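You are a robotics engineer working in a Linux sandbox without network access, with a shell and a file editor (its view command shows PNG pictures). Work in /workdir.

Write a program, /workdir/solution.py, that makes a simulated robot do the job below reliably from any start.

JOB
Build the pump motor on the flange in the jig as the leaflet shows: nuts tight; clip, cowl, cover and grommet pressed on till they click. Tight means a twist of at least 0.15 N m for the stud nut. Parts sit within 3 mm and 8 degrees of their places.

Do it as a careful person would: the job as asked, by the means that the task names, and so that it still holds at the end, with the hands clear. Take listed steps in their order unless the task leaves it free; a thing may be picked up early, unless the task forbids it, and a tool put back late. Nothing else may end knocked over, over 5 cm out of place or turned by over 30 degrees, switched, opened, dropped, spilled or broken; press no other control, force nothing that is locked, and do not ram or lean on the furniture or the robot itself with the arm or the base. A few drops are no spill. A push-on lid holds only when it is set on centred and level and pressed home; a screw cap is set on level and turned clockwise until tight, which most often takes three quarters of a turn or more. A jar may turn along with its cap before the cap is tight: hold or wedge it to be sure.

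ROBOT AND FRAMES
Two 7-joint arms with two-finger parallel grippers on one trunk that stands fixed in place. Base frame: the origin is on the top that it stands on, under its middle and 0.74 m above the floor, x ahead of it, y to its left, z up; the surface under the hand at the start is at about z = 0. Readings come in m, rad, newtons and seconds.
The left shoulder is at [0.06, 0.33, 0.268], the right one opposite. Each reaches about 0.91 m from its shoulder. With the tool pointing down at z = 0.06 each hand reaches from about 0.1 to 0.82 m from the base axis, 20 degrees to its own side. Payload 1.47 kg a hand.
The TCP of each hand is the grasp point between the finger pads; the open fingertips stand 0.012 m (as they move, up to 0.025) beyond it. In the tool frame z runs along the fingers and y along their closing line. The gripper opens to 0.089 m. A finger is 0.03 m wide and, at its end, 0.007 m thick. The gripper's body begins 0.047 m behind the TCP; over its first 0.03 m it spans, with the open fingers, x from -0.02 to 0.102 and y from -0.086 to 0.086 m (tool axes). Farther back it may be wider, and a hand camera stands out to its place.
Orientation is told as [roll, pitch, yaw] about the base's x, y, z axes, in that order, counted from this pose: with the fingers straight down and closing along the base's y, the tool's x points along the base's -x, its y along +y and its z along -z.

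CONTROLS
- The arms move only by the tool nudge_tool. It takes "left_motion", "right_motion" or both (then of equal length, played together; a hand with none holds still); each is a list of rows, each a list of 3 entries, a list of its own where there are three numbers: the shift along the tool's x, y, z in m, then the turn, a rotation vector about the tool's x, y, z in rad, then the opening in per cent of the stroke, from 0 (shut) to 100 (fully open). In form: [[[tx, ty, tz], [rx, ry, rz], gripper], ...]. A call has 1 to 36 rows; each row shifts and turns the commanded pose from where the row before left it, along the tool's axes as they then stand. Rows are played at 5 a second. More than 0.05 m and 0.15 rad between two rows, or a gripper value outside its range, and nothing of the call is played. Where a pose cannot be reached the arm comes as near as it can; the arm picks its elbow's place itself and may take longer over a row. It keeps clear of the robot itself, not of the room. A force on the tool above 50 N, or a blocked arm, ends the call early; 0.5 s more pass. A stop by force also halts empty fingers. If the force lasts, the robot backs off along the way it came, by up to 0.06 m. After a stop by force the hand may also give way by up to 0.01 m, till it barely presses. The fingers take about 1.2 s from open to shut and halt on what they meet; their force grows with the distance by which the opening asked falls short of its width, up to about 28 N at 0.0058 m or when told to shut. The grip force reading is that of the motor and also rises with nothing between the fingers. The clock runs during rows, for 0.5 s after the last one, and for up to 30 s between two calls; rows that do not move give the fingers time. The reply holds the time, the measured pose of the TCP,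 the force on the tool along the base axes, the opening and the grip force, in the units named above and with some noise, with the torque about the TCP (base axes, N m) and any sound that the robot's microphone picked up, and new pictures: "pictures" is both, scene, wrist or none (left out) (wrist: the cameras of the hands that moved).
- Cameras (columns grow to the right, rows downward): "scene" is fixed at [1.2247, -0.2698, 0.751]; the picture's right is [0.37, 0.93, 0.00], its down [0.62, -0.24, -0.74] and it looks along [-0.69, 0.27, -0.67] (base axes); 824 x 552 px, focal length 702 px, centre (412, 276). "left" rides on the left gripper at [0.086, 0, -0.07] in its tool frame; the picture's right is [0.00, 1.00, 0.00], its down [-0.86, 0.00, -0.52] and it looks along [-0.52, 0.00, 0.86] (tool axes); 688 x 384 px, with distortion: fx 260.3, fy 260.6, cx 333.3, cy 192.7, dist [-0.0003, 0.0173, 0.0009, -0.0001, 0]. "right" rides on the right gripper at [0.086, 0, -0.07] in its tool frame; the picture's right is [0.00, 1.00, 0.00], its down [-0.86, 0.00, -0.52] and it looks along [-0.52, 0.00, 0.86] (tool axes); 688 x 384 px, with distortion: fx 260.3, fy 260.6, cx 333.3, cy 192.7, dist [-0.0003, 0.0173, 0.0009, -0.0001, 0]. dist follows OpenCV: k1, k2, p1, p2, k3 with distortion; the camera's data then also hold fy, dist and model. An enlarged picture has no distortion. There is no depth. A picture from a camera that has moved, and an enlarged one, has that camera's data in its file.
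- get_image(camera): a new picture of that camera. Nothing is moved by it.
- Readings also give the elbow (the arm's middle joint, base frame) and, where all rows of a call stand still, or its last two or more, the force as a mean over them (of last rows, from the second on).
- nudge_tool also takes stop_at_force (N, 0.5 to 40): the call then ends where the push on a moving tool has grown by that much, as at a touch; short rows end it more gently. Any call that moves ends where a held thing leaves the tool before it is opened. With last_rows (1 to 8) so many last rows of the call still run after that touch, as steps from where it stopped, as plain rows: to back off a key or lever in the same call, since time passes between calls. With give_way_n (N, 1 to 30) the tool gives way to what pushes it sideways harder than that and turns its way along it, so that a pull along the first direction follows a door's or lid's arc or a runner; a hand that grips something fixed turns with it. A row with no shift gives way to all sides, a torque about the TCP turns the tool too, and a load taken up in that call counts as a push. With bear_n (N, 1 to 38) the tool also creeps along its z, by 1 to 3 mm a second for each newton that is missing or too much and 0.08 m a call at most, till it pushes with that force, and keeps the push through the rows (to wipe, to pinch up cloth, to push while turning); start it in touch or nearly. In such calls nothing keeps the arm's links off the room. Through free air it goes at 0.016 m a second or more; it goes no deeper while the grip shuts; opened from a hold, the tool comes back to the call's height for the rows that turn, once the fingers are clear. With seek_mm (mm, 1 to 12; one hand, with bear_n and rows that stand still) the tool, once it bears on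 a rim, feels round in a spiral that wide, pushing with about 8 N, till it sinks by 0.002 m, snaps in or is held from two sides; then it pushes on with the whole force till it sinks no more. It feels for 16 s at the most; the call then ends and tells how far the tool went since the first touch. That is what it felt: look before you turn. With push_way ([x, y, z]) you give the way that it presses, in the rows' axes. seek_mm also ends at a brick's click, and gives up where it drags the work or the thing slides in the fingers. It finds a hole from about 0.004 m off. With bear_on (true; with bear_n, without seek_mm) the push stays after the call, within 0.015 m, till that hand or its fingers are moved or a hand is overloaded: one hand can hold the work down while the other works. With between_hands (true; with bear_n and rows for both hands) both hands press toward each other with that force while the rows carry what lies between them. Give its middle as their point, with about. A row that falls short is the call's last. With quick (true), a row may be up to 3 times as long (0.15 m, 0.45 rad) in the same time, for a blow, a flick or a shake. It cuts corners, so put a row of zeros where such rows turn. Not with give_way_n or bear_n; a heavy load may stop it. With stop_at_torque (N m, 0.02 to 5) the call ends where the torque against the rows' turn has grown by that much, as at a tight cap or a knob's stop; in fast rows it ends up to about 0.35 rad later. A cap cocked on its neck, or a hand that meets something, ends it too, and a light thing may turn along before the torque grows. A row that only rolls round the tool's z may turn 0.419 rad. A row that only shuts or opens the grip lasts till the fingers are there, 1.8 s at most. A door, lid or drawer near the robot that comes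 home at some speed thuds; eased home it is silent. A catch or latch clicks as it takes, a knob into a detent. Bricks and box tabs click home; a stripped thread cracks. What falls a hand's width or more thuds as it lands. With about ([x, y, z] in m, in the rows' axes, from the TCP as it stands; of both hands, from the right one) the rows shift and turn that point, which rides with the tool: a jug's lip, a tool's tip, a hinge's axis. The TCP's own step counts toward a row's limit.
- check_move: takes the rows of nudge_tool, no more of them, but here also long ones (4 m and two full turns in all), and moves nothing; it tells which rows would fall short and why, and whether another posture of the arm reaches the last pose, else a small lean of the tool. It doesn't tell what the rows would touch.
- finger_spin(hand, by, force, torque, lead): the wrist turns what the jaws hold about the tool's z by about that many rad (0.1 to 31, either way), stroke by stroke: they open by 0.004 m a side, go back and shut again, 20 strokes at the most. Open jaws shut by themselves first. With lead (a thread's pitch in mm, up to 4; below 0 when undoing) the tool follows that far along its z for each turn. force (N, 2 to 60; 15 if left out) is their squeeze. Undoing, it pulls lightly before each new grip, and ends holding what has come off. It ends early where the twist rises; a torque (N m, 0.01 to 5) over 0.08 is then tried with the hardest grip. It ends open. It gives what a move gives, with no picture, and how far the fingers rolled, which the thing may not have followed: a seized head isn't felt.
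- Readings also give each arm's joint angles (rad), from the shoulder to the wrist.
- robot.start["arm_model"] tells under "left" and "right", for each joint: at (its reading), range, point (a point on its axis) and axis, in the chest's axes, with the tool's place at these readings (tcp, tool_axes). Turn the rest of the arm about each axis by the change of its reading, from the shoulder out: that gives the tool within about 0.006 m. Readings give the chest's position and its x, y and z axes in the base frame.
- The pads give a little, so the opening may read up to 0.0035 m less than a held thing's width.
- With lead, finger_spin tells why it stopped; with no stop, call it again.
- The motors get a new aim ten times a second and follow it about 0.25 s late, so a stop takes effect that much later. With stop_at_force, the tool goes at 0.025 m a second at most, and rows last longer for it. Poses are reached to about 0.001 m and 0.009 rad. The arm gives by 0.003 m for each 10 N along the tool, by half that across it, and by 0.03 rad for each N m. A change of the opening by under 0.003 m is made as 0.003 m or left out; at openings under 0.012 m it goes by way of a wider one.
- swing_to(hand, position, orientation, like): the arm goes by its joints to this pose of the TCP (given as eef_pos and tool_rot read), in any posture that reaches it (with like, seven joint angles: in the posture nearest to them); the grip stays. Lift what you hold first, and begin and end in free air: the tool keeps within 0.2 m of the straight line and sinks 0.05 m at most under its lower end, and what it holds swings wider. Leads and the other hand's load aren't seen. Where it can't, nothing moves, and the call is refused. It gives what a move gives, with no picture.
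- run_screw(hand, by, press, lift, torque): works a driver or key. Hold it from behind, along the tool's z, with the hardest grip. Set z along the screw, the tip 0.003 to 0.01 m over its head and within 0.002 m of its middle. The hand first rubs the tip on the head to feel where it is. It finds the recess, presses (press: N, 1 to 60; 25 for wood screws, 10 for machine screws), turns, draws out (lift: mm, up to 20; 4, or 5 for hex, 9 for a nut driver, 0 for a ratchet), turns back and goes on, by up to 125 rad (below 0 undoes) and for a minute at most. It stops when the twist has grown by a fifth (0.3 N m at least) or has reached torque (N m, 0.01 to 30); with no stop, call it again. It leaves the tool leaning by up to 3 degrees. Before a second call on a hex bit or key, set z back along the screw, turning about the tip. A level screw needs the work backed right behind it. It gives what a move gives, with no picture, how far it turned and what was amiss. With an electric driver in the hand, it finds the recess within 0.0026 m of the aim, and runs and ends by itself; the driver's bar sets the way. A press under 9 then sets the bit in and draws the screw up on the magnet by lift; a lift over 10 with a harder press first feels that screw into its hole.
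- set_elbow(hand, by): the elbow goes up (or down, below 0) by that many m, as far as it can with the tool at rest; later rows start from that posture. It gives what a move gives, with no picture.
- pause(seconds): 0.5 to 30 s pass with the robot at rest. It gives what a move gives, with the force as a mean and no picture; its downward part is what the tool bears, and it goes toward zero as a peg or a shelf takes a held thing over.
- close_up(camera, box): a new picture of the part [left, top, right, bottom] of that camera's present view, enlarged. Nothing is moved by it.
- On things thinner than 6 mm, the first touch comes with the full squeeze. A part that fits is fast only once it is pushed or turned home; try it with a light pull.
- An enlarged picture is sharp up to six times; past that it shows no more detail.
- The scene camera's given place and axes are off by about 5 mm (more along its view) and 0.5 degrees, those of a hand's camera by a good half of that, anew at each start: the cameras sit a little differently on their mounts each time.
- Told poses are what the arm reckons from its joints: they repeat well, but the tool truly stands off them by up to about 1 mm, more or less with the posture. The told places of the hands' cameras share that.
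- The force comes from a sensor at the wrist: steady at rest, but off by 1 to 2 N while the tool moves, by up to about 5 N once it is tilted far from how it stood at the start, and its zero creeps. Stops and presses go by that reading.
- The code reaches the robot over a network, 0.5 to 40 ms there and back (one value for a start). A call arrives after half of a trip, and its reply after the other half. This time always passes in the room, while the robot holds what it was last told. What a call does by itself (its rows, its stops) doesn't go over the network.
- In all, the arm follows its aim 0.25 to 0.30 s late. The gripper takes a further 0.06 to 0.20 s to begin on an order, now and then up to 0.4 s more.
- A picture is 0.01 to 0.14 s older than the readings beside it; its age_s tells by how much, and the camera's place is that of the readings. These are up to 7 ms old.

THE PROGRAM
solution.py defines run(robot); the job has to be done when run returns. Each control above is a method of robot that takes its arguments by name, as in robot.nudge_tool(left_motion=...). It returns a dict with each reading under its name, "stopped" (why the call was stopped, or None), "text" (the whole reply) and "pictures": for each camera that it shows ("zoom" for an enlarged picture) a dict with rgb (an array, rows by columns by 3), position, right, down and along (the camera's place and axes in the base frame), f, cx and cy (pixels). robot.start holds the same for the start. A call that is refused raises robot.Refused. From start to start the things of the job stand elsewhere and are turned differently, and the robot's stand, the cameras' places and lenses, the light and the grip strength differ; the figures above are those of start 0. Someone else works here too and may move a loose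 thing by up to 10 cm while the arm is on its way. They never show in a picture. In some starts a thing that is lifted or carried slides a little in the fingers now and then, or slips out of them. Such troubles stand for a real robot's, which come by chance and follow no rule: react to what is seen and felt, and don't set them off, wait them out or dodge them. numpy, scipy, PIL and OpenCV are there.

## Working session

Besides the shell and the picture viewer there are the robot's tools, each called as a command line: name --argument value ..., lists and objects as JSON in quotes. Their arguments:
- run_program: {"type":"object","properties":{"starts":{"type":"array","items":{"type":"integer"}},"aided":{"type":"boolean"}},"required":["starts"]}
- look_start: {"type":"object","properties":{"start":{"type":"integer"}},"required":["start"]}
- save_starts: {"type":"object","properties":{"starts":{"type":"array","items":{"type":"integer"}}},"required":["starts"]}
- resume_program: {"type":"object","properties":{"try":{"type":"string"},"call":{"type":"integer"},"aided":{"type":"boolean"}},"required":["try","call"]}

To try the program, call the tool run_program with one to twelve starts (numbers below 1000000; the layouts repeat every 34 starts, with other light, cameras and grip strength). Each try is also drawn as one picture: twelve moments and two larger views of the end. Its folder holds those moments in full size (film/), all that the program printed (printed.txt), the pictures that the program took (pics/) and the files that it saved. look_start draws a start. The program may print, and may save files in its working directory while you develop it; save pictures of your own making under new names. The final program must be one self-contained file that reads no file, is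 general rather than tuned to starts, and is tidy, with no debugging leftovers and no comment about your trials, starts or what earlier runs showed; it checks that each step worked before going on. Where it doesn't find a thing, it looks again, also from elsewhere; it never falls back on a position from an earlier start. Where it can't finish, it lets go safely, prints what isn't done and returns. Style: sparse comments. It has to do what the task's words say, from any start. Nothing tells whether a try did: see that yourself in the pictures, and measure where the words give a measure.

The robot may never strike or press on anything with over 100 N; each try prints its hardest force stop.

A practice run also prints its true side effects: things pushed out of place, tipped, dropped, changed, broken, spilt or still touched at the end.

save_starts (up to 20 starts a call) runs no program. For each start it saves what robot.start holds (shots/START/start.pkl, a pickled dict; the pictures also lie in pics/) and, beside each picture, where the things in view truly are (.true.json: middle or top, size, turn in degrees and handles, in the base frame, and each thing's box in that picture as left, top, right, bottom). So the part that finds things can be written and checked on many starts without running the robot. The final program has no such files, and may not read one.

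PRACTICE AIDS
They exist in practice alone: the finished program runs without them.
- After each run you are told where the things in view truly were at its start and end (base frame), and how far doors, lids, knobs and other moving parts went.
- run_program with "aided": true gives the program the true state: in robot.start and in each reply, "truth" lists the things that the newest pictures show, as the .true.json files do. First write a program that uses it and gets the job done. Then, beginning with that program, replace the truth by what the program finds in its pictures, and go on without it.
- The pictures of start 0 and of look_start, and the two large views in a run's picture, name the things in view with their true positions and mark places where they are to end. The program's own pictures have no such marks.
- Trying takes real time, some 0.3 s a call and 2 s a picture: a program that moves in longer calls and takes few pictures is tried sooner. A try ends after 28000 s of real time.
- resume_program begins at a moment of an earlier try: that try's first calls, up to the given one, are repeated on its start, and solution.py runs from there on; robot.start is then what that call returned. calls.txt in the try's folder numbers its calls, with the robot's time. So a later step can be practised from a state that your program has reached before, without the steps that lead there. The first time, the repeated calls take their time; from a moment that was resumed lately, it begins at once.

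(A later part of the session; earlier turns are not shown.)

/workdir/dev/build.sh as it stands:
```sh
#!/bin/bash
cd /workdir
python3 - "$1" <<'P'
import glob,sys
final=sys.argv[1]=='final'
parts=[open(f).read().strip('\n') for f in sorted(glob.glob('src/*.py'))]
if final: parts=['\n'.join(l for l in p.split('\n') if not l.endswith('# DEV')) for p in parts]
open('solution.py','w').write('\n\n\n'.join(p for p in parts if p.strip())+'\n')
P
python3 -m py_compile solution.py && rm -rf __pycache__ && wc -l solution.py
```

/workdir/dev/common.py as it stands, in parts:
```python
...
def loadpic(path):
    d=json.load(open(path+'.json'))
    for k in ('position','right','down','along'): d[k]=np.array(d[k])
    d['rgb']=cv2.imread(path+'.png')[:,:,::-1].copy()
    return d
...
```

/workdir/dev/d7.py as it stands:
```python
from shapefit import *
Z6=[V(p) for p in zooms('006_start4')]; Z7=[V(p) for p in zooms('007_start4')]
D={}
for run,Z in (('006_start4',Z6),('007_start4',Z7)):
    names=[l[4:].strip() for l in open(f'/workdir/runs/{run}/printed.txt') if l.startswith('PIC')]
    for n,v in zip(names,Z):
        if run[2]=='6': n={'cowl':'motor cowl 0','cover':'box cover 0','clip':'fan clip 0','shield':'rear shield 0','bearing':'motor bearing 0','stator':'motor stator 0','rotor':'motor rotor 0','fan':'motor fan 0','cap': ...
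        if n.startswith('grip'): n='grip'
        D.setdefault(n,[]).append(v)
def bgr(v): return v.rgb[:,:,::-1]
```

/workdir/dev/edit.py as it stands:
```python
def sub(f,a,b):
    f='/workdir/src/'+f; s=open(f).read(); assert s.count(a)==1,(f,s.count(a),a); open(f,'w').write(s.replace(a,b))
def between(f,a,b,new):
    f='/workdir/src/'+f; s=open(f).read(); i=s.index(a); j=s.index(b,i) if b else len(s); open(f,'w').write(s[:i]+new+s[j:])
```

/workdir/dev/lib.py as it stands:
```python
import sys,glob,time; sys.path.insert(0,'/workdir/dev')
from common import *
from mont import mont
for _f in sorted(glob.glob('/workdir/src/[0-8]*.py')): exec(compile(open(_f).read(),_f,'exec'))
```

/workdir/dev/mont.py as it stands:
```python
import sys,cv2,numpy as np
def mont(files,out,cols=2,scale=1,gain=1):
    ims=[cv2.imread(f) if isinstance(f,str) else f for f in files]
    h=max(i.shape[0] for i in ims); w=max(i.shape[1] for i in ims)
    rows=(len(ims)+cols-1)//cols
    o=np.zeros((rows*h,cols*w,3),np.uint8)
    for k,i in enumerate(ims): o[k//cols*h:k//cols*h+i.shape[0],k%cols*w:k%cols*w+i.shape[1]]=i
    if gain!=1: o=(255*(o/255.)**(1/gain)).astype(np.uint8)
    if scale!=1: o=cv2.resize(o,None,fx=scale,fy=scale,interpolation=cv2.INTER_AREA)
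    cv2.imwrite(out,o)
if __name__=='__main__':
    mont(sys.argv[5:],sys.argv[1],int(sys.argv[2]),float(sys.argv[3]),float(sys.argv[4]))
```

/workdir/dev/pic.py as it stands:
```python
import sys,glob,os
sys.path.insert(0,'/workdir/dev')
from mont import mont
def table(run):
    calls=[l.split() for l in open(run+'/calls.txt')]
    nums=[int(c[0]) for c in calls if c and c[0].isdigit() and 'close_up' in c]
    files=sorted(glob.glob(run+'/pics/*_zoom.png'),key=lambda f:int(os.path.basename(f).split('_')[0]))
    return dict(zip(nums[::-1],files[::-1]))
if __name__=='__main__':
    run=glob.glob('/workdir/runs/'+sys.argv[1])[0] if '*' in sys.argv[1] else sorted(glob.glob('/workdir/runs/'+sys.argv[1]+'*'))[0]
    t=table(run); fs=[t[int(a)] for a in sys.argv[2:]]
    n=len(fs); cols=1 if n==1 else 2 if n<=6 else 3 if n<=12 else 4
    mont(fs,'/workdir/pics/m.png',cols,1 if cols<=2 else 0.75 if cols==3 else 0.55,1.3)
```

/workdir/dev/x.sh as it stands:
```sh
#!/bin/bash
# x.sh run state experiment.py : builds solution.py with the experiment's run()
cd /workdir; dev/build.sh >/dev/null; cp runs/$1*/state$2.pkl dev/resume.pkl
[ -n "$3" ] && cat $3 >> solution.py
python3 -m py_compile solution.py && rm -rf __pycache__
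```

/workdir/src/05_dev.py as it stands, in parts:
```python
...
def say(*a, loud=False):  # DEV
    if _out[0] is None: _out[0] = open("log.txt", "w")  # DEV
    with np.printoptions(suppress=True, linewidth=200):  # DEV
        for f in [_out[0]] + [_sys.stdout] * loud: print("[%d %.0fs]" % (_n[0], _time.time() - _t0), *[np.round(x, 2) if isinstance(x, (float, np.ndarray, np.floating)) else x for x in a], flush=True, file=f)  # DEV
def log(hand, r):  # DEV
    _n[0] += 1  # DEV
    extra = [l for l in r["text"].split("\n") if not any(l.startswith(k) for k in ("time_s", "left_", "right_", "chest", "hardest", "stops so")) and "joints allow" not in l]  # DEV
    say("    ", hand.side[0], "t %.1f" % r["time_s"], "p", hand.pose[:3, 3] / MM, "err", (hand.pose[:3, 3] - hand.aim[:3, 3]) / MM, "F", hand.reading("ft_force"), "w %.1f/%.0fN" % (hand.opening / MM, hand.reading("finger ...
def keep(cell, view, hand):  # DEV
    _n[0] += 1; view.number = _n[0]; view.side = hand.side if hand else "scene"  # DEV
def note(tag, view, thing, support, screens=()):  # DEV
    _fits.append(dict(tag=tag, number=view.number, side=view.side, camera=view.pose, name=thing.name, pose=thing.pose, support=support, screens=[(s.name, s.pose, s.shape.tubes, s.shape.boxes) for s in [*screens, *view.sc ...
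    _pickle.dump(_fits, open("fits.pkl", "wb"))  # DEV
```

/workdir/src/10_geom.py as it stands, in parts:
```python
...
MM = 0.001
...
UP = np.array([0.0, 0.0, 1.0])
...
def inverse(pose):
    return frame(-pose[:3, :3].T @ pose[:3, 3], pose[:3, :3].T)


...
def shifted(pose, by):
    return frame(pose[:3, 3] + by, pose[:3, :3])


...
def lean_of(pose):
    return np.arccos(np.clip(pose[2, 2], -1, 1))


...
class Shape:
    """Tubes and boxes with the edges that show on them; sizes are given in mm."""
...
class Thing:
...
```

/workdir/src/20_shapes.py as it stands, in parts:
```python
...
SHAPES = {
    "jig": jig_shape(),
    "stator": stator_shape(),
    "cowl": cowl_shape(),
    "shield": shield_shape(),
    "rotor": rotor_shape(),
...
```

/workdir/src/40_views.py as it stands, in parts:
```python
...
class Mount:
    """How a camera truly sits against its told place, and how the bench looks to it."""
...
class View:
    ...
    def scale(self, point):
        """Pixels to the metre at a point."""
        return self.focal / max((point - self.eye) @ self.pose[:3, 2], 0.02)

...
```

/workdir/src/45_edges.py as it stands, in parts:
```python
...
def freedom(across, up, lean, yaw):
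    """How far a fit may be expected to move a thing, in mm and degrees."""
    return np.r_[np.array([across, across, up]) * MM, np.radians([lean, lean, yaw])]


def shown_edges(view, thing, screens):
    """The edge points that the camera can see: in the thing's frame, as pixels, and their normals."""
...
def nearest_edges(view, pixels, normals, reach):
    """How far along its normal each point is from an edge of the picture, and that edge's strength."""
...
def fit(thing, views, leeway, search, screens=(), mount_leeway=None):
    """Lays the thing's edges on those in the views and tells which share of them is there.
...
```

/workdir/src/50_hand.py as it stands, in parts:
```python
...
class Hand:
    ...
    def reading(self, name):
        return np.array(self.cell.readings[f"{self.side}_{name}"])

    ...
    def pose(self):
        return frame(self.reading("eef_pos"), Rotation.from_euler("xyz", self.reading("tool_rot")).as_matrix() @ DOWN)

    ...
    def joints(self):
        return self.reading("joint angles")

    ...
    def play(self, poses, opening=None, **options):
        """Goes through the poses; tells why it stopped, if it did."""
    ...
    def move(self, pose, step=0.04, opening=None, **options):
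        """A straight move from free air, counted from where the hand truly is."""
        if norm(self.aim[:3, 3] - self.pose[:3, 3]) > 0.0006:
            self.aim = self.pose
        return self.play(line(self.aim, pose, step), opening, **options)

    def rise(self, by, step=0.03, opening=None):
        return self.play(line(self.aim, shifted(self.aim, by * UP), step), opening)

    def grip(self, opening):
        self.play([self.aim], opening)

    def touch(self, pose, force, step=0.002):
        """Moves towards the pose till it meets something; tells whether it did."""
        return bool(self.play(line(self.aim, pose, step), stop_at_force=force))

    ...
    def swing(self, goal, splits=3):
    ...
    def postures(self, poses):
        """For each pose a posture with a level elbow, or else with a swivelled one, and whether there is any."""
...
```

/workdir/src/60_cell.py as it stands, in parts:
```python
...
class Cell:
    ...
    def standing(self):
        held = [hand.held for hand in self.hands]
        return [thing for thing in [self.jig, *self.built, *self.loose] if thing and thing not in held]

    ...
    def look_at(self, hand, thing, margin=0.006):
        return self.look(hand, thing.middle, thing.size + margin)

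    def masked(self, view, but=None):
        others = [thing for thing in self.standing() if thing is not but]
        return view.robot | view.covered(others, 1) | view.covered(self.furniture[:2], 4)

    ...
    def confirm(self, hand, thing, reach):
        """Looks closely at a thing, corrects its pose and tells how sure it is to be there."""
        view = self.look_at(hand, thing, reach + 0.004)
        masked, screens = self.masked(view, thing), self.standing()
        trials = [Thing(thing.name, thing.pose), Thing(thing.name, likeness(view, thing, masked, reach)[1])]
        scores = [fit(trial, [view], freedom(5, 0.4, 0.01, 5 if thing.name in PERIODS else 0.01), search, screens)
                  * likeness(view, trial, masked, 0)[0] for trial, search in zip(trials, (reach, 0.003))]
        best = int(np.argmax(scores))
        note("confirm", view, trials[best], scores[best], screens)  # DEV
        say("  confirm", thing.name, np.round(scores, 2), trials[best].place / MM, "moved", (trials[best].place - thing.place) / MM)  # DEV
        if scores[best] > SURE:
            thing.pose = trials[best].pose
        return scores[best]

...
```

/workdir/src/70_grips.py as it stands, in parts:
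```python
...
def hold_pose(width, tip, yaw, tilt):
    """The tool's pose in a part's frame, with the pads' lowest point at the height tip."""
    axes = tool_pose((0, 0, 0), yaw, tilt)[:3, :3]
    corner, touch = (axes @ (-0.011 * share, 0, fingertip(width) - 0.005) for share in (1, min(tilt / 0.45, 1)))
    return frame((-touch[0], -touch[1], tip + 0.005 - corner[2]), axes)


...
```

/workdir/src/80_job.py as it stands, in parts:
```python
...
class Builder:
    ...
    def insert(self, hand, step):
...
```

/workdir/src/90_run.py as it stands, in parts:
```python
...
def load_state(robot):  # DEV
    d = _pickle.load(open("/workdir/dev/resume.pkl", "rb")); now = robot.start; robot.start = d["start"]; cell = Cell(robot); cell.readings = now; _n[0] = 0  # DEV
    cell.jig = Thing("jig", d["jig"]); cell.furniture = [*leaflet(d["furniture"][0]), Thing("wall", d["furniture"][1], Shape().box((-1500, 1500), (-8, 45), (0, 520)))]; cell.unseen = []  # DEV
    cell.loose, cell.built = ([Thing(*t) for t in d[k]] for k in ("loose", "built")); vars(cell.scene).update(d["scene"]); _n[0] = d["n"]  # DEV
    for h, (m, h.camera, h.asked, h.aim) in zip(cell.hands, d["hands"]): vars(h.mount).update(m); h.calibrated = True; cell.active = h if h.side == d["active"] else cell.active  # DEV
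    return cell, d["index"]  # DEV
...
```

```bash
cd /workdir && cat > dev/lg.sh <<'E'
#!/bin/bash
# lg.sh run from to
awk -v a=$2 -v b=${3:-99999} '{n=substr($1,2)+0; if(n>=a&&n<=b)print}' /workdir/runs/$1*/log.txt | sed -E 's/^\[([0-9]+) [0-9]+s\] +/\1 /; s/ +/ /g; s/\[ /[/g; s/ \]/]/g; s/; the commanded pose.*//; s/stopped in row ([0-9]+) \([a-z]+ hand\): the force on the tool changed by as much as was asked/TOUCH\1/; s/ q \[[^]]*\]//' | cut -c1-${W:-230}
E
chmod +x dev/lg.sh; dev/lg.sh 014 84 173
```

```text
84 jig 0.8 [1.25 0.01 0.25] -0.11
85 held 0.94 [-0.02 -0.15 -0.54] [0.02 -0.05 0.]
86 l t 68.1 p [390.8 -105.7 77.3] err [1. 0.27 0.35] F [0.4 0.2 -0.1] w 25.5/27N
87 l t 69.5 p [389.6 -106.2 73.1] err [-0.2 -0.23 1.15] F [-1.4 1.3 2.3] w 25.5/27N
87 entered False [0. -0.36 45.15]
89 l t 70.4 p [389.8 -106.1 72.2] err [-0. -0.13 0.25] F [0.3 0.2 0.3] w 29.6/0N
90 l t 71.4 p [389.7 -105.7 84.9] err [-0.1 0.27 -0.05] F [-0.1 0.4 -0.1] w 29.6/0N
91 l t 72.9 p [389.9 -105.8 85.1] err [0.1 0.17 0.15] F [0.2 0.4 -0.2] w 0.0/23N
92 l t 73.7 p [389.8 -105.9 80.6] err [0.05 0.33 -0.02] F [0. 0.4 0.2] w 0.0/23N
93 l t 75.0 p [390.2 -106.5 77.8] err [0.45 -0.27 20.18] F [-0.1 0.3 0.5] w 0.0/22N TOUCH4
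94 l t 75.8 p [390. -106.4 77.8] err [0.95 -1.26 4.52] F [0.9 -0.2 5.3] w 0.0/22N
95 l t 76.5 p [390.1 -106.3 77.] err [1.65 -2.37 7.98] F [-0.1 0.5 11.] w 0.0/22N
96 l t 77.2 p [389.8 -106. 75.6] err [2.47 -3.53 11.14] F [0.8 1.1 15.1] w 0.0/22N
97 l t 78.0 p [389.9 -106. 74.8] err [3.08 -5.42 14.89] F [-0.1 -0.2 20.] w 0.0/23N
98 l t 78.7 p [389.9 -106. 74.7] err [4.01 -6.15 18.04] F [-0.3 1.2 24.6] w 0.0/22N
99 l t 79.9 p [389.2 -105.7 75.] err [-0.7 0.3 0.3] F [0.7 0.8 0.8] w 0.0/23N
99 pressed bearing [45.33 42.23] 0
100 l t 81.0 p [389.4 -106.1 99.5] err [-0.5 -0.1 -0.2] F [0.3 0.6 -0.1] w 0.0/22N
101 l t 82.6 p [389.4 -106. 99.5] err [-0.5 0. -0.2] F [0.2 0.5 0.] w 40.0/0N
102 SEATED bearing 0.96 [0.14 -0.16 42.09] 42
103 l t 84.0 p [389.3 -106.4 200.1] err [-0.6 -0.4 -0.1] F [0.1 0.5 -0.4] w 40.0/0N
103 STATE 1 call 103
103 take stator left 6.87 0.05
104 l t 85.8 p [389.6 -106.4 199.9] err [-0.3 -0.4 -0.3] F [0.1 0.5 -0.1] w 73.9/0N
105 l t 87.7 p [223.2 16.7 153.9] err [-0.39 -0.03 -0.42] F [0.1 0.4 0.] w 73.9/0N
106 l t 88.7 p [223.9 16.8 104.5] err [0.3 0.08 0.14] F [0. 0.5 -0.1] w 73.9/0N
107 confirm stator [0. 0.43] [224.33 15.21 0.14] moved [0.73 -1.5 0.12]
108 l t 89.5 p [223.7 14.8 88.] err [-0.63 -0.41 -0.37] F [0. 0.4 0.] w 73.9/0N
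109 l t 91.3 p [224.6 16.1 56.] err [0.27 0.89 -0.51] F [0.3 0.2 0.1] w 73.9/0N
110 l t 93.0 p [224.6 16.7 57.] err [0.27 1.49 0.49] F [0.3 0.3 0.2] w 60.0/17N
110 hold [1.23 -0.88 56.86] planned [0. 0. 56.37]
112 l t 95.8 p [224.7 15.7 68.5] err [0.37 0.49 -0.01] F [0.1 0.6 -0.1] w 60.0/16N
113 l t 98.4 p [224.4 15.6 153.5] err [0.07 0.39 0.85] F [0.2 0.3 -6.7] w 59.7/16N
113 insert stator release 42.0 camera -120.07 merit 5.02
114 l t 99.5 p [224.2 15.6 203.3] err [0.28 -0.38 0.17] F [0.1 0.3 -6.3] w 59.7/16N
115 l t 101.0 p [391.7 -106.7 196.9] err [0.52 -1.04 -0.21] F [0.3 0.5 -6.2] w 59.7/16N
116 l t 102.0 p [388.5 -106.2 169.1] err [-2.68 -0.54 0.49] F [-3.8 0.2 -3.9] w 59.7/17N
117 jig 0.92 [0.16 0.23 0.01] -0.17
118 held 0.3 [0.23 0.29 0.21] [0.62 -1.36 0.19]
119 l t 103.1 p [394.1 -107. 160.7] err [1. -1.08 0.93] F [-1.3 -2.6 -4.8] w 59.7/16N
120 l t 104.6 p [392. -108.9 158.] err [-1.1 -2.98 7.23] F [-0.2 0.1 -6.7] w 59.7/16N TOUCH5
120 entered True [2.04 -3.44 100.73]
122 l t 105.4 p [391.9 -108.5 157.1] err [0.01 -2.58 5.39] F [-2.2 -1.5 -0.6] w 59.7/16N
123 l t 106.1 p [391.9 -108.2 157.1] err [1.26 -3.85 10.4] F [-2.4 0.2 6.4] w 59.7/16N
124 l t 106.9 p [391.8 -108. 156.2] err [2.27 -6.02 14.82] F [-1.8 -2.9 12.6] w 59.7/16N
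125 l t 107.6 p [391.6 -107.9 155.2] err [2.74 -6.14 15.58] F [-1. -3.2 12.9] w 59.7/16N
126 l t 108.4 p [384.3 -108. 144.] err [-4.34 -6.39 5.78] F [-7.9 -5. 1.2] w 60.0/18N
127 l t 109.1 p [383.5 -107.9 143.4] err [-0.08 -5.3 10.33] F [-3.2 -4. 6.3] w 60.0/18N
128 l t 109.8 p [383.3 -107.9 143.2] err [1.94 -5.52 14.85] F [-2.5 -1.8 12.2] w 60.0/18N
129 l t 110.6 p [383.2 -107.8 143.] err [2.79 -6.13 16.95] F [-2.1 -1.7 14.7] w 60.0/17N
130 l t 111.7 p [382.7 -107.9 143.] err [-0.5 -0.1 0.] F [-2.2 -0.8 -5.9] w 60.0/17N
130 pushed [-5.03 -9.59 85.74]
131 l t 113.2 p [384. -106.8 143.4] err [0.8 1. 0.4] F [0.6 2.7 -0.5] w 65.3/1N
132 l t 114.4 p [383.7 -107.6 176.] err [0.5 0.2 1.] F [-0.2 0.2 -0.2] w 64.7/0N
133 l t 115.5 p [383.7 -107.6 176.] err [0.5 0.2 1.] F [0. 0.3 -0.3] w 53.9/0N
134 l t 116.4 p [379.5 -109.3 170.7] err [-0.3 -0.4 -0.23] F [0.2 0.5 0.] w 53.9/0N
135 l t 119.3 p [379.6 -109.2 147.6] err [-0.2 -0.3 -0.33] F [0.2 0.3 0.] w 53.9/0N
136 l t 120.1 p [378.7 -108.1 143.6] err [-0.17 -0.34 0.28] F [0.2 0.5 0.1] w 53.9/0N
137 l t 120.8 p [377.3 -107.7 139.] err [-0.66 -1.17 0.33] F [0.1 0.2 0.1] w 53.6/0N
138 l t 121.6 p [376.9 -108.1 138.8] err [-0.4 -0.4 -0.2] F [0.1 0.6 -0.1] w 53.9/0N
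138 pressed stator [65.41 56.81] 0
139 l t 122.7 p [377. -108. 164.3] err [-0.3 -0.3 0.3] F [0. 0.4 -0.3] w 53.9/0N
140 l t 123.7 p [377. -108.1 164.3] err [-0.3 -0.4 0.3] F [0.1 0.4 -0.2] w 64.7/0N
141 SEATED stator 0.21 [-0.14 0.14 52.82] 42
142 l t 124.7 p [376.8 -107.9 199.2] err [-0.5 -0.2 -0.5] F [0. 0.4 -0.2] w 64.7/0N
142 STATE 2 call 142
142 take rotor left 6.45 0.05
143 l t 126.9 p [376.7 -108. 198.9] err [-0.6 -0.3 -0.8] F [0.1 0.4 -0.3] w 21.5/0N
144 l t 128.8 p [241. 142.1 180.6] err [-0.34 0.21 -0.14] F [0.2 0.3 -0.1] w 21.5/0N
145 confirm rotor [0. 0.58] [241.6 140.22 0.05] moved [0.26 -1.68 0.05]
146 l t 129.6 p [241.6 139.4 164.9] err [-0. -0.82 0.1] F [-0.1 0.3 0.1] w 21.5/0N
147 l t 131.4 p [241.5 140.4 134.9] err [-0.1 0.18 0.05] F [0. 0.5 0.3] w 21.5/0N
148 l t 132.7 p [241.5 140.4 134.9] err [-0.1 0.18 0.05] F [0. 0.5 0.1] w 9.6/28N
148 hold [-0.41 0.12 134.85] planned [0. 0. 134.8]
150 l t 134.3 p [241.6 140.9 147.2] err [-0. 0.68 0.35] F [0. 0.5 -3.2] w 9.6/28N
151 l t 137.2 p [241.4 140.4 303.2] err [-0.2 0.18 0.3] F [0. 0.4 -3.3] w 9.6/28N
151 insert rotor release 13.0 camera -150.13 merit 6.6
152 l t 140.0 p [390.2 -105.2 271.7] err [0.11 0.25 0.92] F [0.1 0.4 -3.1] w 9.6/28N
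153 l t 141.8 p [389.3 -106. 248.3] err [-0.78 -0.55 -0.81] F [0. 0.5 -3.1] w 9.6/28N
154 jig 0.76 [-0.56 -0.47 -0.4] 0.27
154 mate stator 0.2 [-0.43 0.4 52.81 -0.53 0.58 112.81] -0.99
155 held 0.78 [-0.03 0.11 -0.11] [0.02 0.06 -0.]
156 l t 142.6 p [390.3 -104.8 238.9] err [0.96 0.45 -0.7] F [0. 0.2 -3.3] w 9.6/28N
157 l t 144.3 p [390.6 -105.2 235.8] err [1.26 0.05 5.2] F [0. 0.3 -2.1] w 9.6/28N TOUCH6
157 entered True [0.22 1.38 101.2]
159 l t 145.1 p [390.2 -104.7 235.7] err [0.26 -0.46 4.7] F [-0.6 0.3 4.6] w 9.6/28N
160 l t 145.8 p [388.9 -104.6 235.3] err [-0.05 -1.21 9.16] F [-1.8 0.9 9.4] w 9.6/28N
161 l t 146.6 p [387.4 -104.4 234.6] err [-0. -1.93 13.52] F [-3.4 2.1 15.6] w 9.6/28N
162 l t 147.5 p [386.7 -103. 233.7] err [-0.7 1.4 -0.9] F [0.3 0.2 -3.3] w 9.6/27N
162 pushed [-4.23 0.4 99.1]
163 l t 148.5 p [386.8 -103.7 234.8] err [-0.6 0.7 0.2] F [0.2 0.3 -0.1] w 13.9/0N heard: thud
164 l t 149.6 p [386.4 -103.6 264.7] err [-1. 0.8 0.1] F [0. 0.6 -0.1] w 13.9/0N
165 l t 150.8 p [386.4 -103.7 264.7] err [-1. 0.7 0.1] F [-0.1 0.5 -0.1] w 0.0/22N
166 l t 151.5 p [387.2 -102.7 258.5] err [0.3 0.24 0.32] F [-0.2 0.2 0.1] w 0.0/22N
167 l t 155.2 p [387.5 -102.9 236.5] err [0.6 0.04 1.32] F [0.1 0.4 0.2] w 0.0/22N
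168 l t 156.8 p [386.7 -101.9 230.8] err [0.28 -0.02 0.37] F [0. 0.4 0.3] w 0.0/22N
169 l t 157.5 p [386.2 -100.8 226.1] err [0.32 0.04 0.29] F [0.1 0.2 -0.1] w 0.0/21N
170 l t 158.2 p [386.2 -100.8 226.2] err [0. 0. 0.1] F [0. 0.3 0.] w 0.0/21N
170 pressed rotor [80.41 70.01] 0
171 l t 159.4 p [386.8 -101. 250.9] err [0.6 -0.2 -0.2] F [0.1 0.5 -0.1] w 0.0/22N
172 l t 160.7 p [386.8 -101. 250.8] err [0.6 -0.2 -0.3] F [0.1 0.2 0.] w 40.0/0N
173 SEATED rotor 0.26 [0.21 -0.33 19.75] 13
```

View /workdir/runs/014_start4/film.png

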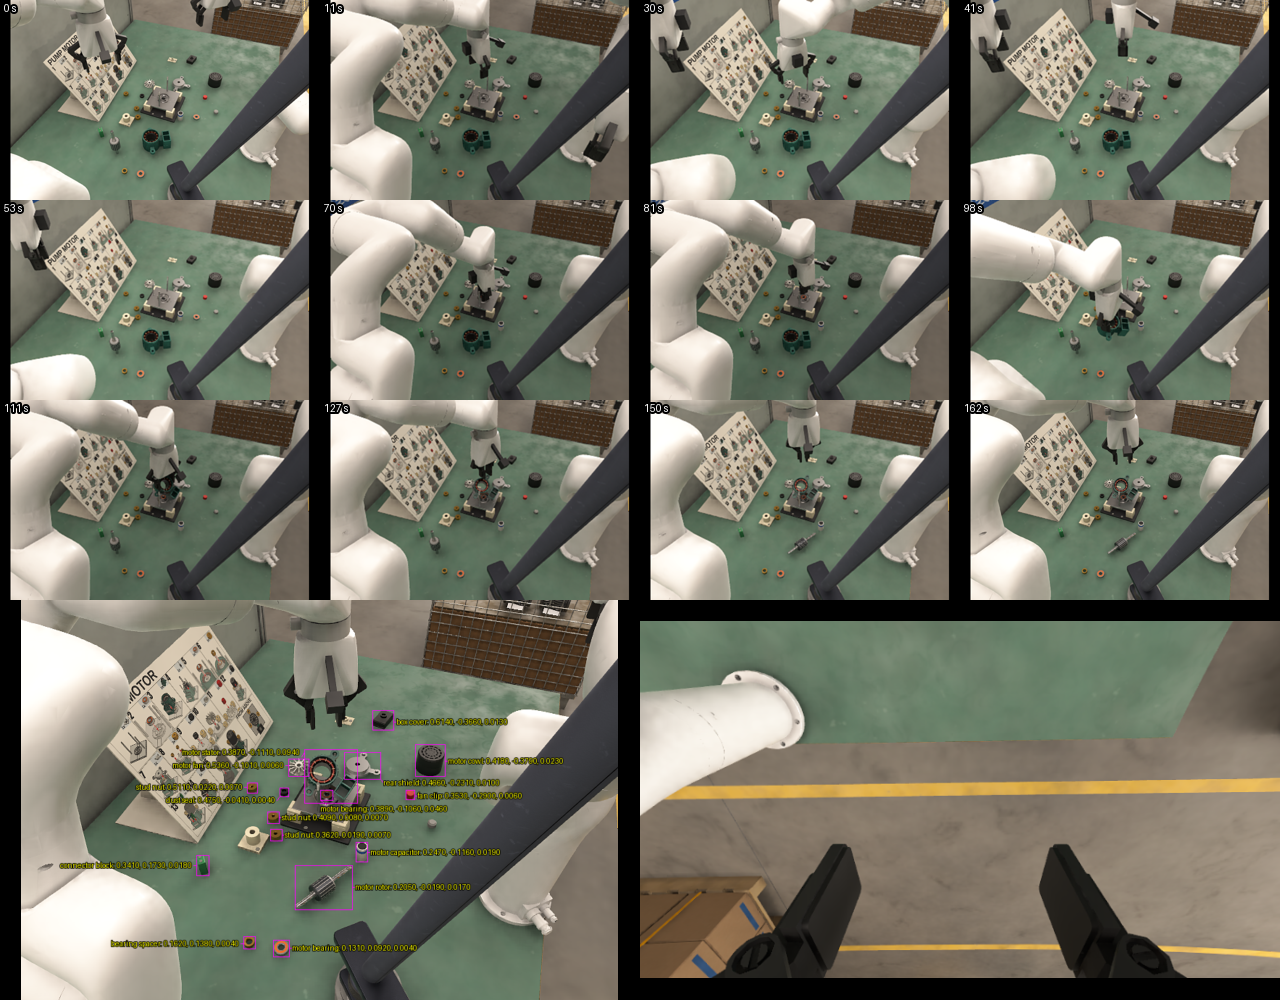

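```bash
cd /workdir && head -5 runs/014_start4/calls.txt; python3 dev/pic.py 014 107 111 117 118 121 141
```

```text
1 0.1 s close_up
2 0.1 s close_up
3 0.1 s close_up
4 3.8 s swing_to
5 5.8 s swing_to
```

View /workdir/pics/m.png

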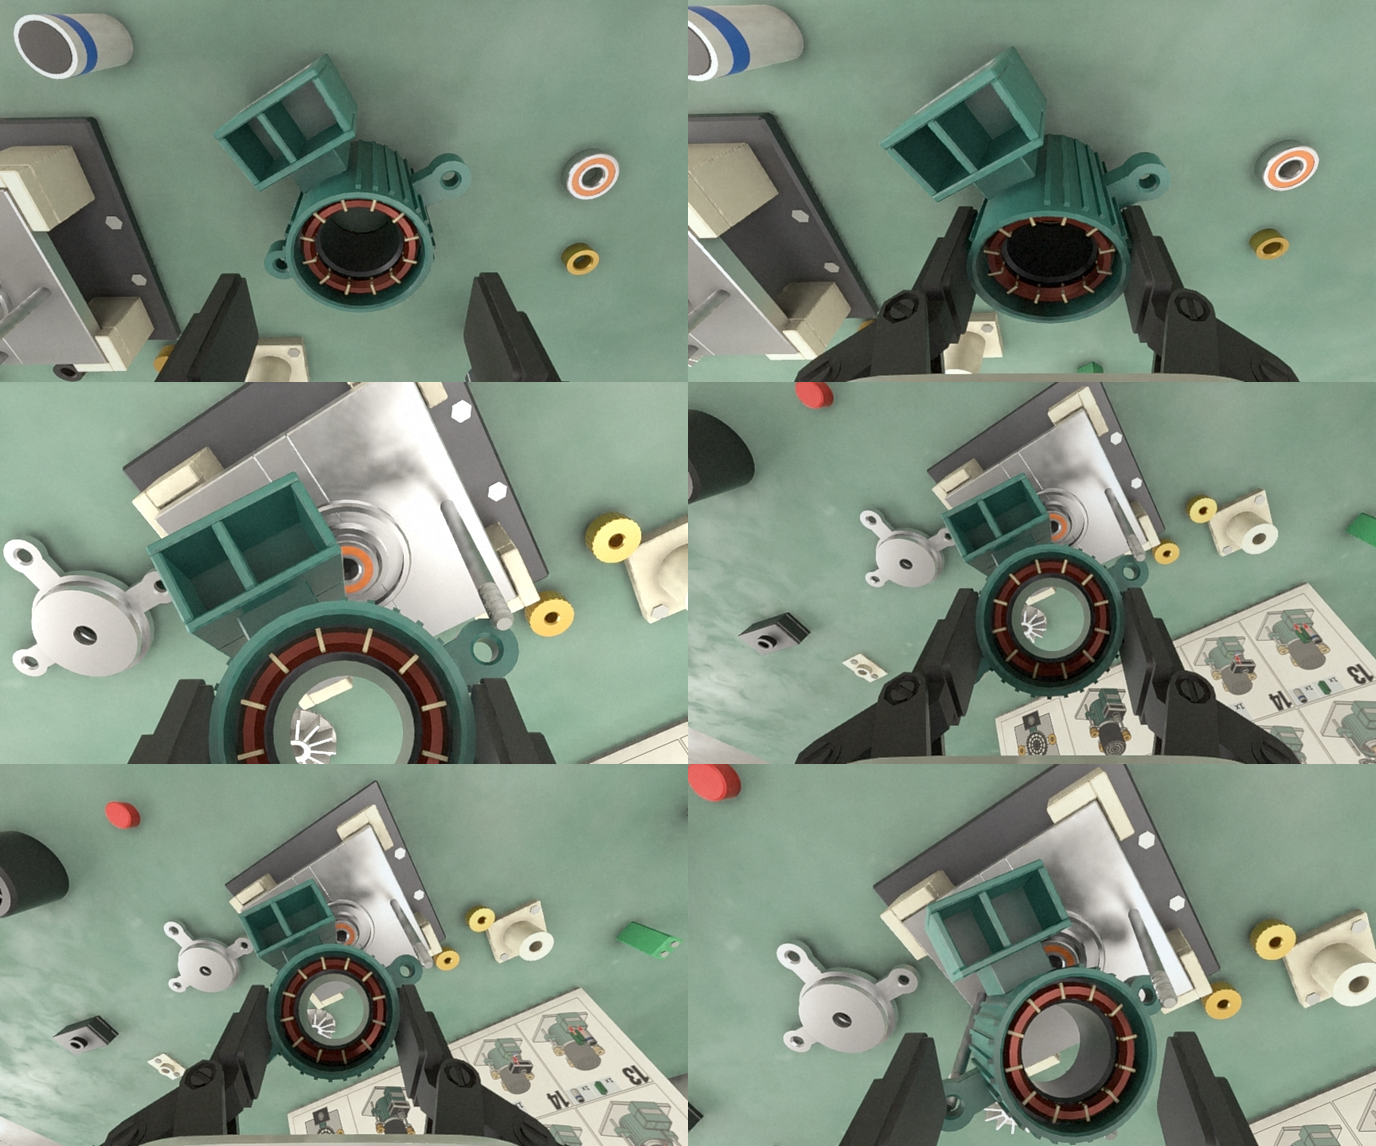

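```bash
cd /workdir && cat dev/common.py | head -60; cat dev/shapefit.py; cat dev/f5.py | head -70
```

```text
import pickle, json, numpy as np, glob, cv2
np.set_printoptions(precision=4,suppress=True,linewidth=200)
def start(i): return pickle.load(open(f'/workdir/shots/{i}/start.pkl','rb'))
def truth(i):
    th={}
    for c in ['scene','left','right']:
        for t in json.load(open(f'/workdir/shots/{i}/pics/000_{c}.true.json'))['things']:
            th[(t['name'],tuple(t['centre']))]=t
    return list(th.values())
def loadpic(path):
    d=json.load(open(path+'.json'))
    for k in ('position','right','down','along'): d[k]=np.array(d[k])
    d['rgb']=cv2.imread(path+'.png')[:,:,::-1].copy()
    return d
def ray(p,u,v):
    d=p['right']*(u-p['cx'])/p['f']+p['down']*(v-p['cy'])/p.get('fy',p['f'])+p['along']; return p['position'],d/np.linalg.norm(d)
def tri(obs):
    A=np.zeros((3,3));b=np.zeros(3)
    for p,u,v in obs:
        c,d=ray(p,u,v); M=np.eye(3)-np.outer(d,d); A+=M; b+=M@c
    return np.linalg.solve(A,b)
def onz(p,u,v,z=0):
    c,d=ray(p,u,v); return c+d*(z-c[2])/d[2]
def zooms(run): return [loadpic(f[:-4]) for f in sorted(glob.glob(f'/workdir/runs/{run}/pics/*zoom.png'))]
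import sys; sys.path.insert(0,'/workdir/dev')
from common import *
exec(open('/workdir/src/10_geom.py').read())
class V:
    def __init__(s,p,hand=0):
        s.rgb=p['rgb']; s.f=p['f']; s.c=np.array([p['cx'],p['cy']])-.5; s.hand=hand
        s.told=frame(p['position'],Rotation.from_matrix(np.c_[p['right'],p['down'],p['along']]).as_matrix())
        s.im=cv2.GaussianBlur(np.sqrt(s.rgb.astype(np.float32)/255),(0,0),.8); s.shift=np.zeros(2)
    def proj(s,P,cam):
        x=carry(inverse(cam),P); return x[:,:2]/x[:,2:]*s.f+s.c
def samp(im,uv):
    sh=uv.shape[:-1]; uv=uv.reshape(len(uv),-1,2).astype(np.float32)
    return cv2.remap(im,uv[...,0],uv[...,1],cv2.INTER_LINEAR,borderMode=cv2.BORDER_REPLICATE).reshape(*sh,-1)
def profile(v,uv,n,reach):
    s=np.arange(-reach-1,reach+1.01,.5); t=np.c_[-n[:,1],n[:,0]]
    g=uv[:,None,None]+s[None,:,None,None]*n[:,None,None]+np.array([-2,0,2.])[None,None,:,None]*t[:,None,None]
    I=samp(v.im,g).mean(2); return s[1:-1],norm(I[:,2:]-I[:,:-2])
def find(v,uv,n,reach):
    s,g=profile(v,uv,n,reach)
    pk=(g[:,1:-1]>=g[:,:-2])&(g[:,1:-1]>g[:,2:])&(g[:,1:-1]>.006)
    sc=np.where(pk,np.sqrt(g[:,1:-1])*np.exp(-.5*(s[1:-1]/(reach*.6))**2),0); k=sc.argmax(1)+1; i=np.arange(len(k))
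    a,b,c=g[i,k-1],g[i,k],g[i,k+1]
    return s[k]+.25*(a-c)/np.minimum(a-2*b+c,-1e-9),np.where(sc.max(1)>0,b,0)
def cam_of(v,P): return stepped(v.told,np.array([P.get(f'c{v.hand}_{i}',0) for i in range(6)])*np.array([MM,MM,MM,MM*5,MM*5,MM*5]))
def pose_of(P,n): return level(P[n+'.x']*MM,P[n+'.y']*MM,P.get(n+'.z',0)*MM,np.radians(P.get(n+'.a',0)))@frame(axes=turn(np.radians([P.get(n+'.rx',0),P.get(n+'.ry',0),0])))
def geom(v,n,fn,P):
    sh=fn(P); T=pose_of(P,n); cam=cam_of(v,P); p,t=sh.edges(carry(inverse(T),cam[:3,3]))
    return sh,T,cam,carry(T,p),t@T[:3,:3].T
def visible(v,n,fn,P):
    sh,T,cam,p,t=geom(v,n,fn,P); uv=v.proj(p,cam); d=unit(v.proj(p+1e-4*t,cam)-uv)
    ok=~sh.hides(T,cam[:3,3],p,.25*MM)&(uv>5).all(1)&(uv<np.array(v.rgb.shape[1::-1])-5).all(1)
    return ok,uv,np.c_[-d[:,1],d[:,0]]
def coarse(v,n,fn,P,R=25):
    ok,uv,nn=visible(v,n,fn,P); uv,nn=uv[ok],nn[ok]
    im=cv2.GaussianBlur(v.im,(0,0),1); G=np.dstack([cv2.Sobel(im,-1,1,0)/8,cv2.Sobel(im,-1,0,1)/8])
    d=np.mgrid[-R:R+1,-R:R+1].reshape(2,-1).T; g=samp(G[...,:4].copy(),uv[:,None]+d[None]); g2=samp(G[...,2:].copy(),uv[:,None]+d[None])
    e=norm(g[...,:3]*nn[:,0,None,None]+g2[...,1:]*nn[:,1,None,None]); e=(e/(e+.01)).mean(0)
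    return d[e.argmax()]
def fit(terms,P,free,reaches=(6,4,3,2,2),R=0,prior=None,verbose=True):
    P=dict(P); P0=dict(P); shifts=[coarse(*t,P,R) if R else np.zeros(2) for t in terms]
    for it,reach in enumerate(reaches):
        obs=[]
        for t,sf in zip(terms,shifts):
            ok,uv,nn=visible(*t,P); uv=uv[ok]+(sf if it==0 else 0); nn=nn[ok]
            s,g=find(t[0],uv,nn,reach); obs.append((ok,uv+s[:,None]*nn,nn,g/(g+.02)))
        def res(P,only=None):
            out=[]
            for k,(t,(ok,q,nn,w)) in enumerate(zip(terms,obs)):
                if only and (('.' in only and only.split('.')[0]!=t[1])): out.append(base[k]); continue
                _,_,cam,p,_=geom(*t,P); out.append(((t[0].proj(p[ok],cam)-q)*nn).sum(1))
            return out
        w0=np.concatenate([o[3] for o in obs]); base=res(P); r=np.concatenate(base)
        J=np.array([(np.concatenate(res({**P,k:P.get(k,0)+.01},k))-r)/.01 for k in free]).T
        d=np.zeros(len(free)); dp=np.array([P.get(k,0)-P0.get(k,0) for k in free])
        for j in range(8):
            e=r+J@d; sc=max(reach/4,.6)*(4 if it==0 and j<2 else 1); w=w0/(1+(e/sc)**2)**2 if j else w0
            H=J.T@(J*w[:,None])+.05*np.eye(len(free)); d=np.linalg.solve(H,-J.T@(w*r)-.05*dp)
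        for k,x in zip(free,d): P[k]=P.get(k,0)+x
    if verbose:
        sd=np.sqrt(np.diag(np.linalg.inv(H)))*.5
        print('rms',np.sqrt((w*e*e).sum()/w.sum()),'inl',(abs(e[w0>0])<1).mean()); print('  '.join(f'{k}={P[k]:.2f}'+(f'±{s:.1f}' if s>.15 else '') for k,s in zip(free,sd)))
    return P
def overlay(t,P,K=1):
    v=t[0]; ok,uv,nn=visible(*t,P); im=cv2.resize((255*(v.rgb[:,:,::-1]/255.)**.7).astype(np.uint8),None,fx=K,fy=K,interpolation=cv2.INTER_CUBIC)
    for q in uv[ok]: cv2.circle(im,tuple(int(x) for x in np.round(((q+.5)*K-.5)*16)),14,(255,0,255),-1,cv2.LINE_AA,4)
    return im
def rect(v,P,T,z,half,res=.2):
    g=np.mgrid[half:-half:-res,-half:half:res]; p=np.c_[g[1].ravel(),g[0].ravel(),np.full(g[0].size,z)]*MM
    uv=v.proj(carry(T,p),cam_of(v,P)).reshape(*g[0].shape,2)
    im=samp(v.rgb,uv)[:,:,::-1]; im=(255*(im/255.)**.7).astype(np.uint8)
    for k in range(-int(half//10)*10,int(half)+1,10):
        c=int(round((k+half)/res)); im[::4,min(c,im.shape[1]-1)]=(255,0,255); im[min(c,im.shape[0]-1),::4]=(255,0,255)
    return im
from mont import mont
from d7 import *
P=json.load(open('p2.json'))
def holder(n):
    def fn(P):
        l,w,t,r,b,h=[P[n+'.'+k] for k in 'l w t r b h'.split()]
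        s=Shape().box((-l,l),(-w,w),(0,t)).tube(r,b,0,h); return s.rectangle((-l,l),(-w,w),t).rectangle((-l,l),(-w,w),0).ring(r,h).ring(b,h,count=24).drum(r,t,h)
    return fn
vs=D['stand 0']
def T(v,u,w,z):
    cam=cam_of(v,P); d=cam[:3,:3]@np.r_[(np.array([u,w])-v.c)/v.f,1]; return cam[:3,3],d/norm(d)
def tri2(o):
    A=np.zeros((3,3));b=np.zeros(3)
    for v,u,w in o:
        c,d=T(v,u/.8+100,w/.8,0); M=np.eye(3)-np.outer(d,d); A+=M; b+=M@c
    return np.linalg.solve(A,b)*1e3
top=tri2([(vs[0],163,197),(vs[1],558-390,209),(vs[2],946-781,145)]); c1=tri2([(vs[0],72,71),(vs[1],475-390,155),(vs[2],856-781,0)]); c2=tri2([(vs[0],276,185),(vs[1],683-390,128),(vs[2],1046-781,254)]); print(top,c1,c2)
P.update({'s.x':top[0],'s.y':top[1],'s.a':-45,'s.l':22,'s.w':22,'s.t':6,'s.r':13,'s.b':5.5,'s.h':top[2]})
P=fit([(v,'s',holder('s')) for v in vs],P,['s.'+k for k in 'x y a l w t r b h'.split()],reaches=(12,8,5,3,2,2))
out=[]
for run,p,a in (('008_start8',(.661,-.3494,0),45),):
  vs=[]
  for f in sorted(glob.glob(f'/workdir/runs/{run}/pics/*zoom.json')):
    d=json.load(open(f)); c=np.array(p)-d['position']; z=c@d['along']; u=c@d['right']/z*d['f']+d['cx']; v=c@d['down']/z*d['f']+d['cy']
    if z>0 and d['f']/z>2000 and 200<u<490 and 100<v<280: vs.append(V(loadpic(f[:-5]),1))
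  P.update({f'c1_{i}':x for i,x in enumerate([1.16,.84,-3.86,2.77/5,-1.94/5,-1.48/5])})
  P.update({'k.x':p[0]*1e3,'k.y':p[1]*1e3,'k.a':a,'k.l':21,'k.w':16,'k.t':2,'k.r':8.5,'k.b':5.5,'k.h':8})
  P=fit([(v,'k',holder('k')) for v in vs],P,['k.'+k for k in 'x y a l w t r b h'.split()],reaches=(8,5,3,2,2))
```

```bash
cd /workdir && python3 - <<'E'
import sys; sys.path.insert(0,'dev')
from edit import sub
sub('05_dev.py','dict(tag=tag, number=view.number,','dict(tag=tag, number=view.number, told=view.told, bench=view.mount.bench, tool=view.tool,')
sub('05_dev.py','view.side = hand.side if hand else "scene"','view.side = hand.side if hand else "scene"; view.tool = (hand.pose, hand.opening) if hand else None')
E
cat > dev/ov.py <<'E'
import sys; sys.path.insert(0,'/workdir/dev')
from lib import *
from pic import table
def rundir(r): return sorted(glob.glob('/workdir/runs/'+r+'*'))[0]
def notes(r):
    run=rundir(r); t=table(run); ns=pickle.load(open(run+'/fits.pkl','rb'))
    for n in ns: n['file']=t[n['number']][:-4]; n['run']=r
    return ns
def rebuild(n):
    p=loadpic(n['file']); m=Mount(p); v=View(p,m); m.pose=inverse(v.told)@n['camera']; m.bench=n.get('bench',m.bench)
    sc=[]
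    for name,pose,tubes,boxes in n['screens']:
        s=Shape(); s.tubes,s.boxes=tubes,boxes; sc.append(Thing(name,pose,SHAPES.get(name,s)))
    v.screens=sc
    return v,Thing(n['name'],n['pose'])
def overlay(v,th,text='',K=1):
    im=cv2.resize((255*(v.rgb[:,:,::-1]/255.)**.7).astype(np.uint8),None,fx=K,fy=K,interpolation=cv2.INTER_CUBIC)
    pts,px,nn=shown_edges(v,th,[])
    if len(px):
        off,st=nearest_edges(v,px,nn,2); noise=np.hypot(.35,.04*MM*v.scale(th.middle))
        for q,o,s in zip(px,off,st):
            c=(0,255,0) if abs(o)<2.2*noise and s>.012 else (0,255,255) if abs(o)<2.2*noise and s>0 else (255,0,255)
            cv2.circle(im,tuple(int(x) for x in np.round(((q+.5)*K-.5)*16)),18,c,-1,cv2.LINE_AA,4)
    cv2.putText(im,text,(5,18),0,.6,(0,0,255),2); return im
if __name__=='__main__':
    ns=notes(sys.argv[1]); out=[]
    for a in sys.argv[2:]:
        for n in ns:
            if str(n['number'])==a or a==n['tag']+':'+n['name'] or a==n['tag'] or a==str(n['number'])+n['tag']:
                v,th=rebuild(n); out.append(overlay(v,th,'%d %s %s %.2f'%(n['number'],n['tag'],n['name'],n['support'])))
    k=len(out); cols=1 if k==1 else 2 if k<=6 else 3 if k<=12 else 4
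    mont(out,'/workdir/pics/m.png',cols,1 if cols<=2 else .75 if cols==3 else .55)
E
python3 dev/ov.py 009 93 102 109 121mate; cp pics/m.png pics/m1.png; python3 dev/ov.py 014 107 111
```

```text
(no output)
```

View /workdir/pics/m1.png

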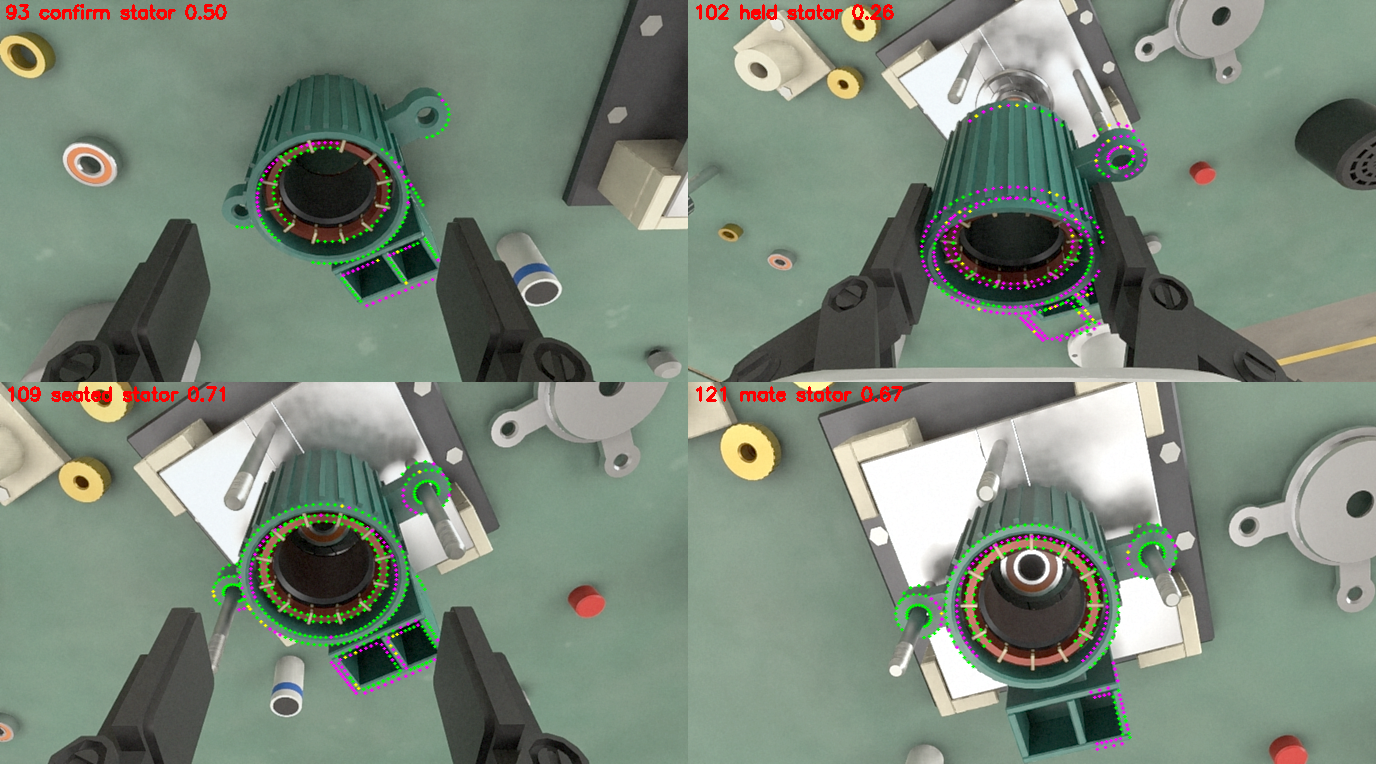

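```bash
cd /workdir && python3 - <<'E'
import sys; sys.path.insert(0,'dev')
from edit import sub
sub('60_cell.py','masked, screens = self.masked(view, thing), self.standing()','masked, screens = self.masked(view, thing), [other for other in self.standing() if other is not thing]')
sub('05_dev.py','"q", hand.joints[[2, 6]],','"T", hand.reading("wrist_torque"), "q", hand.joints[[2, 6]],')
E
cat > /tmp/e.py <<'E'
def run(robot):
    cell, first = load_state(robot)
    h = cell.hands[0]; h.aim = h.pose; h.asked = 0.074
    part = next(p for p in cell.loose if p.name == "stator")
    for yaw, tip in ((-120, 36), (-120, 36), (135, 24), (-90, 36), (0, 36)):
        h.rise(0.045)
        cell.confirm(h, part, 0.01)
        pose = part.pose @ hold_pose(0.062, tip*MM, np.radians(yaw), 0)
        if yaw == -90: pose = shifted(pose, 0*UP)
        j, good = h.postures([shifted(pose, 0.06*UP)])
        h.swing(j[0])
        h.move(shifted(pose, 0.04*UP))
        if h.move(pose, 0.004, stop_at_force=8): continue
        h.grip(0)
        hold = inverse(h.pose) @ part.pose
        h.rise(0.012, 0.003)
        h.rise(0.02, 0.01)
        for k in range(2):
            h.play([h.aim]*10)
            t = Thing("stator", h.pose @ hold)
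            v = cell.look_at(h, t)
            s = fit(t, [v], freedom(3, 3, 8, 1), 0.005); s = fit(t, [v], freedom(3, 3, 8, 1), 0.002)
            note("held", v, t, s)
            say("held", yaw, tip, s, (t.place - (h.pose @ hold)[:3,3]) / MM, np.degrees(lean_of(t.pose)), cell.readings["left_wrist_torque"], loud=True)
        h.touch(pose, 10, 0.003)
        h.grip(0.074)
E
dev/x.sh 014 01 /tmp/e.py
```

```text
(no output)
```

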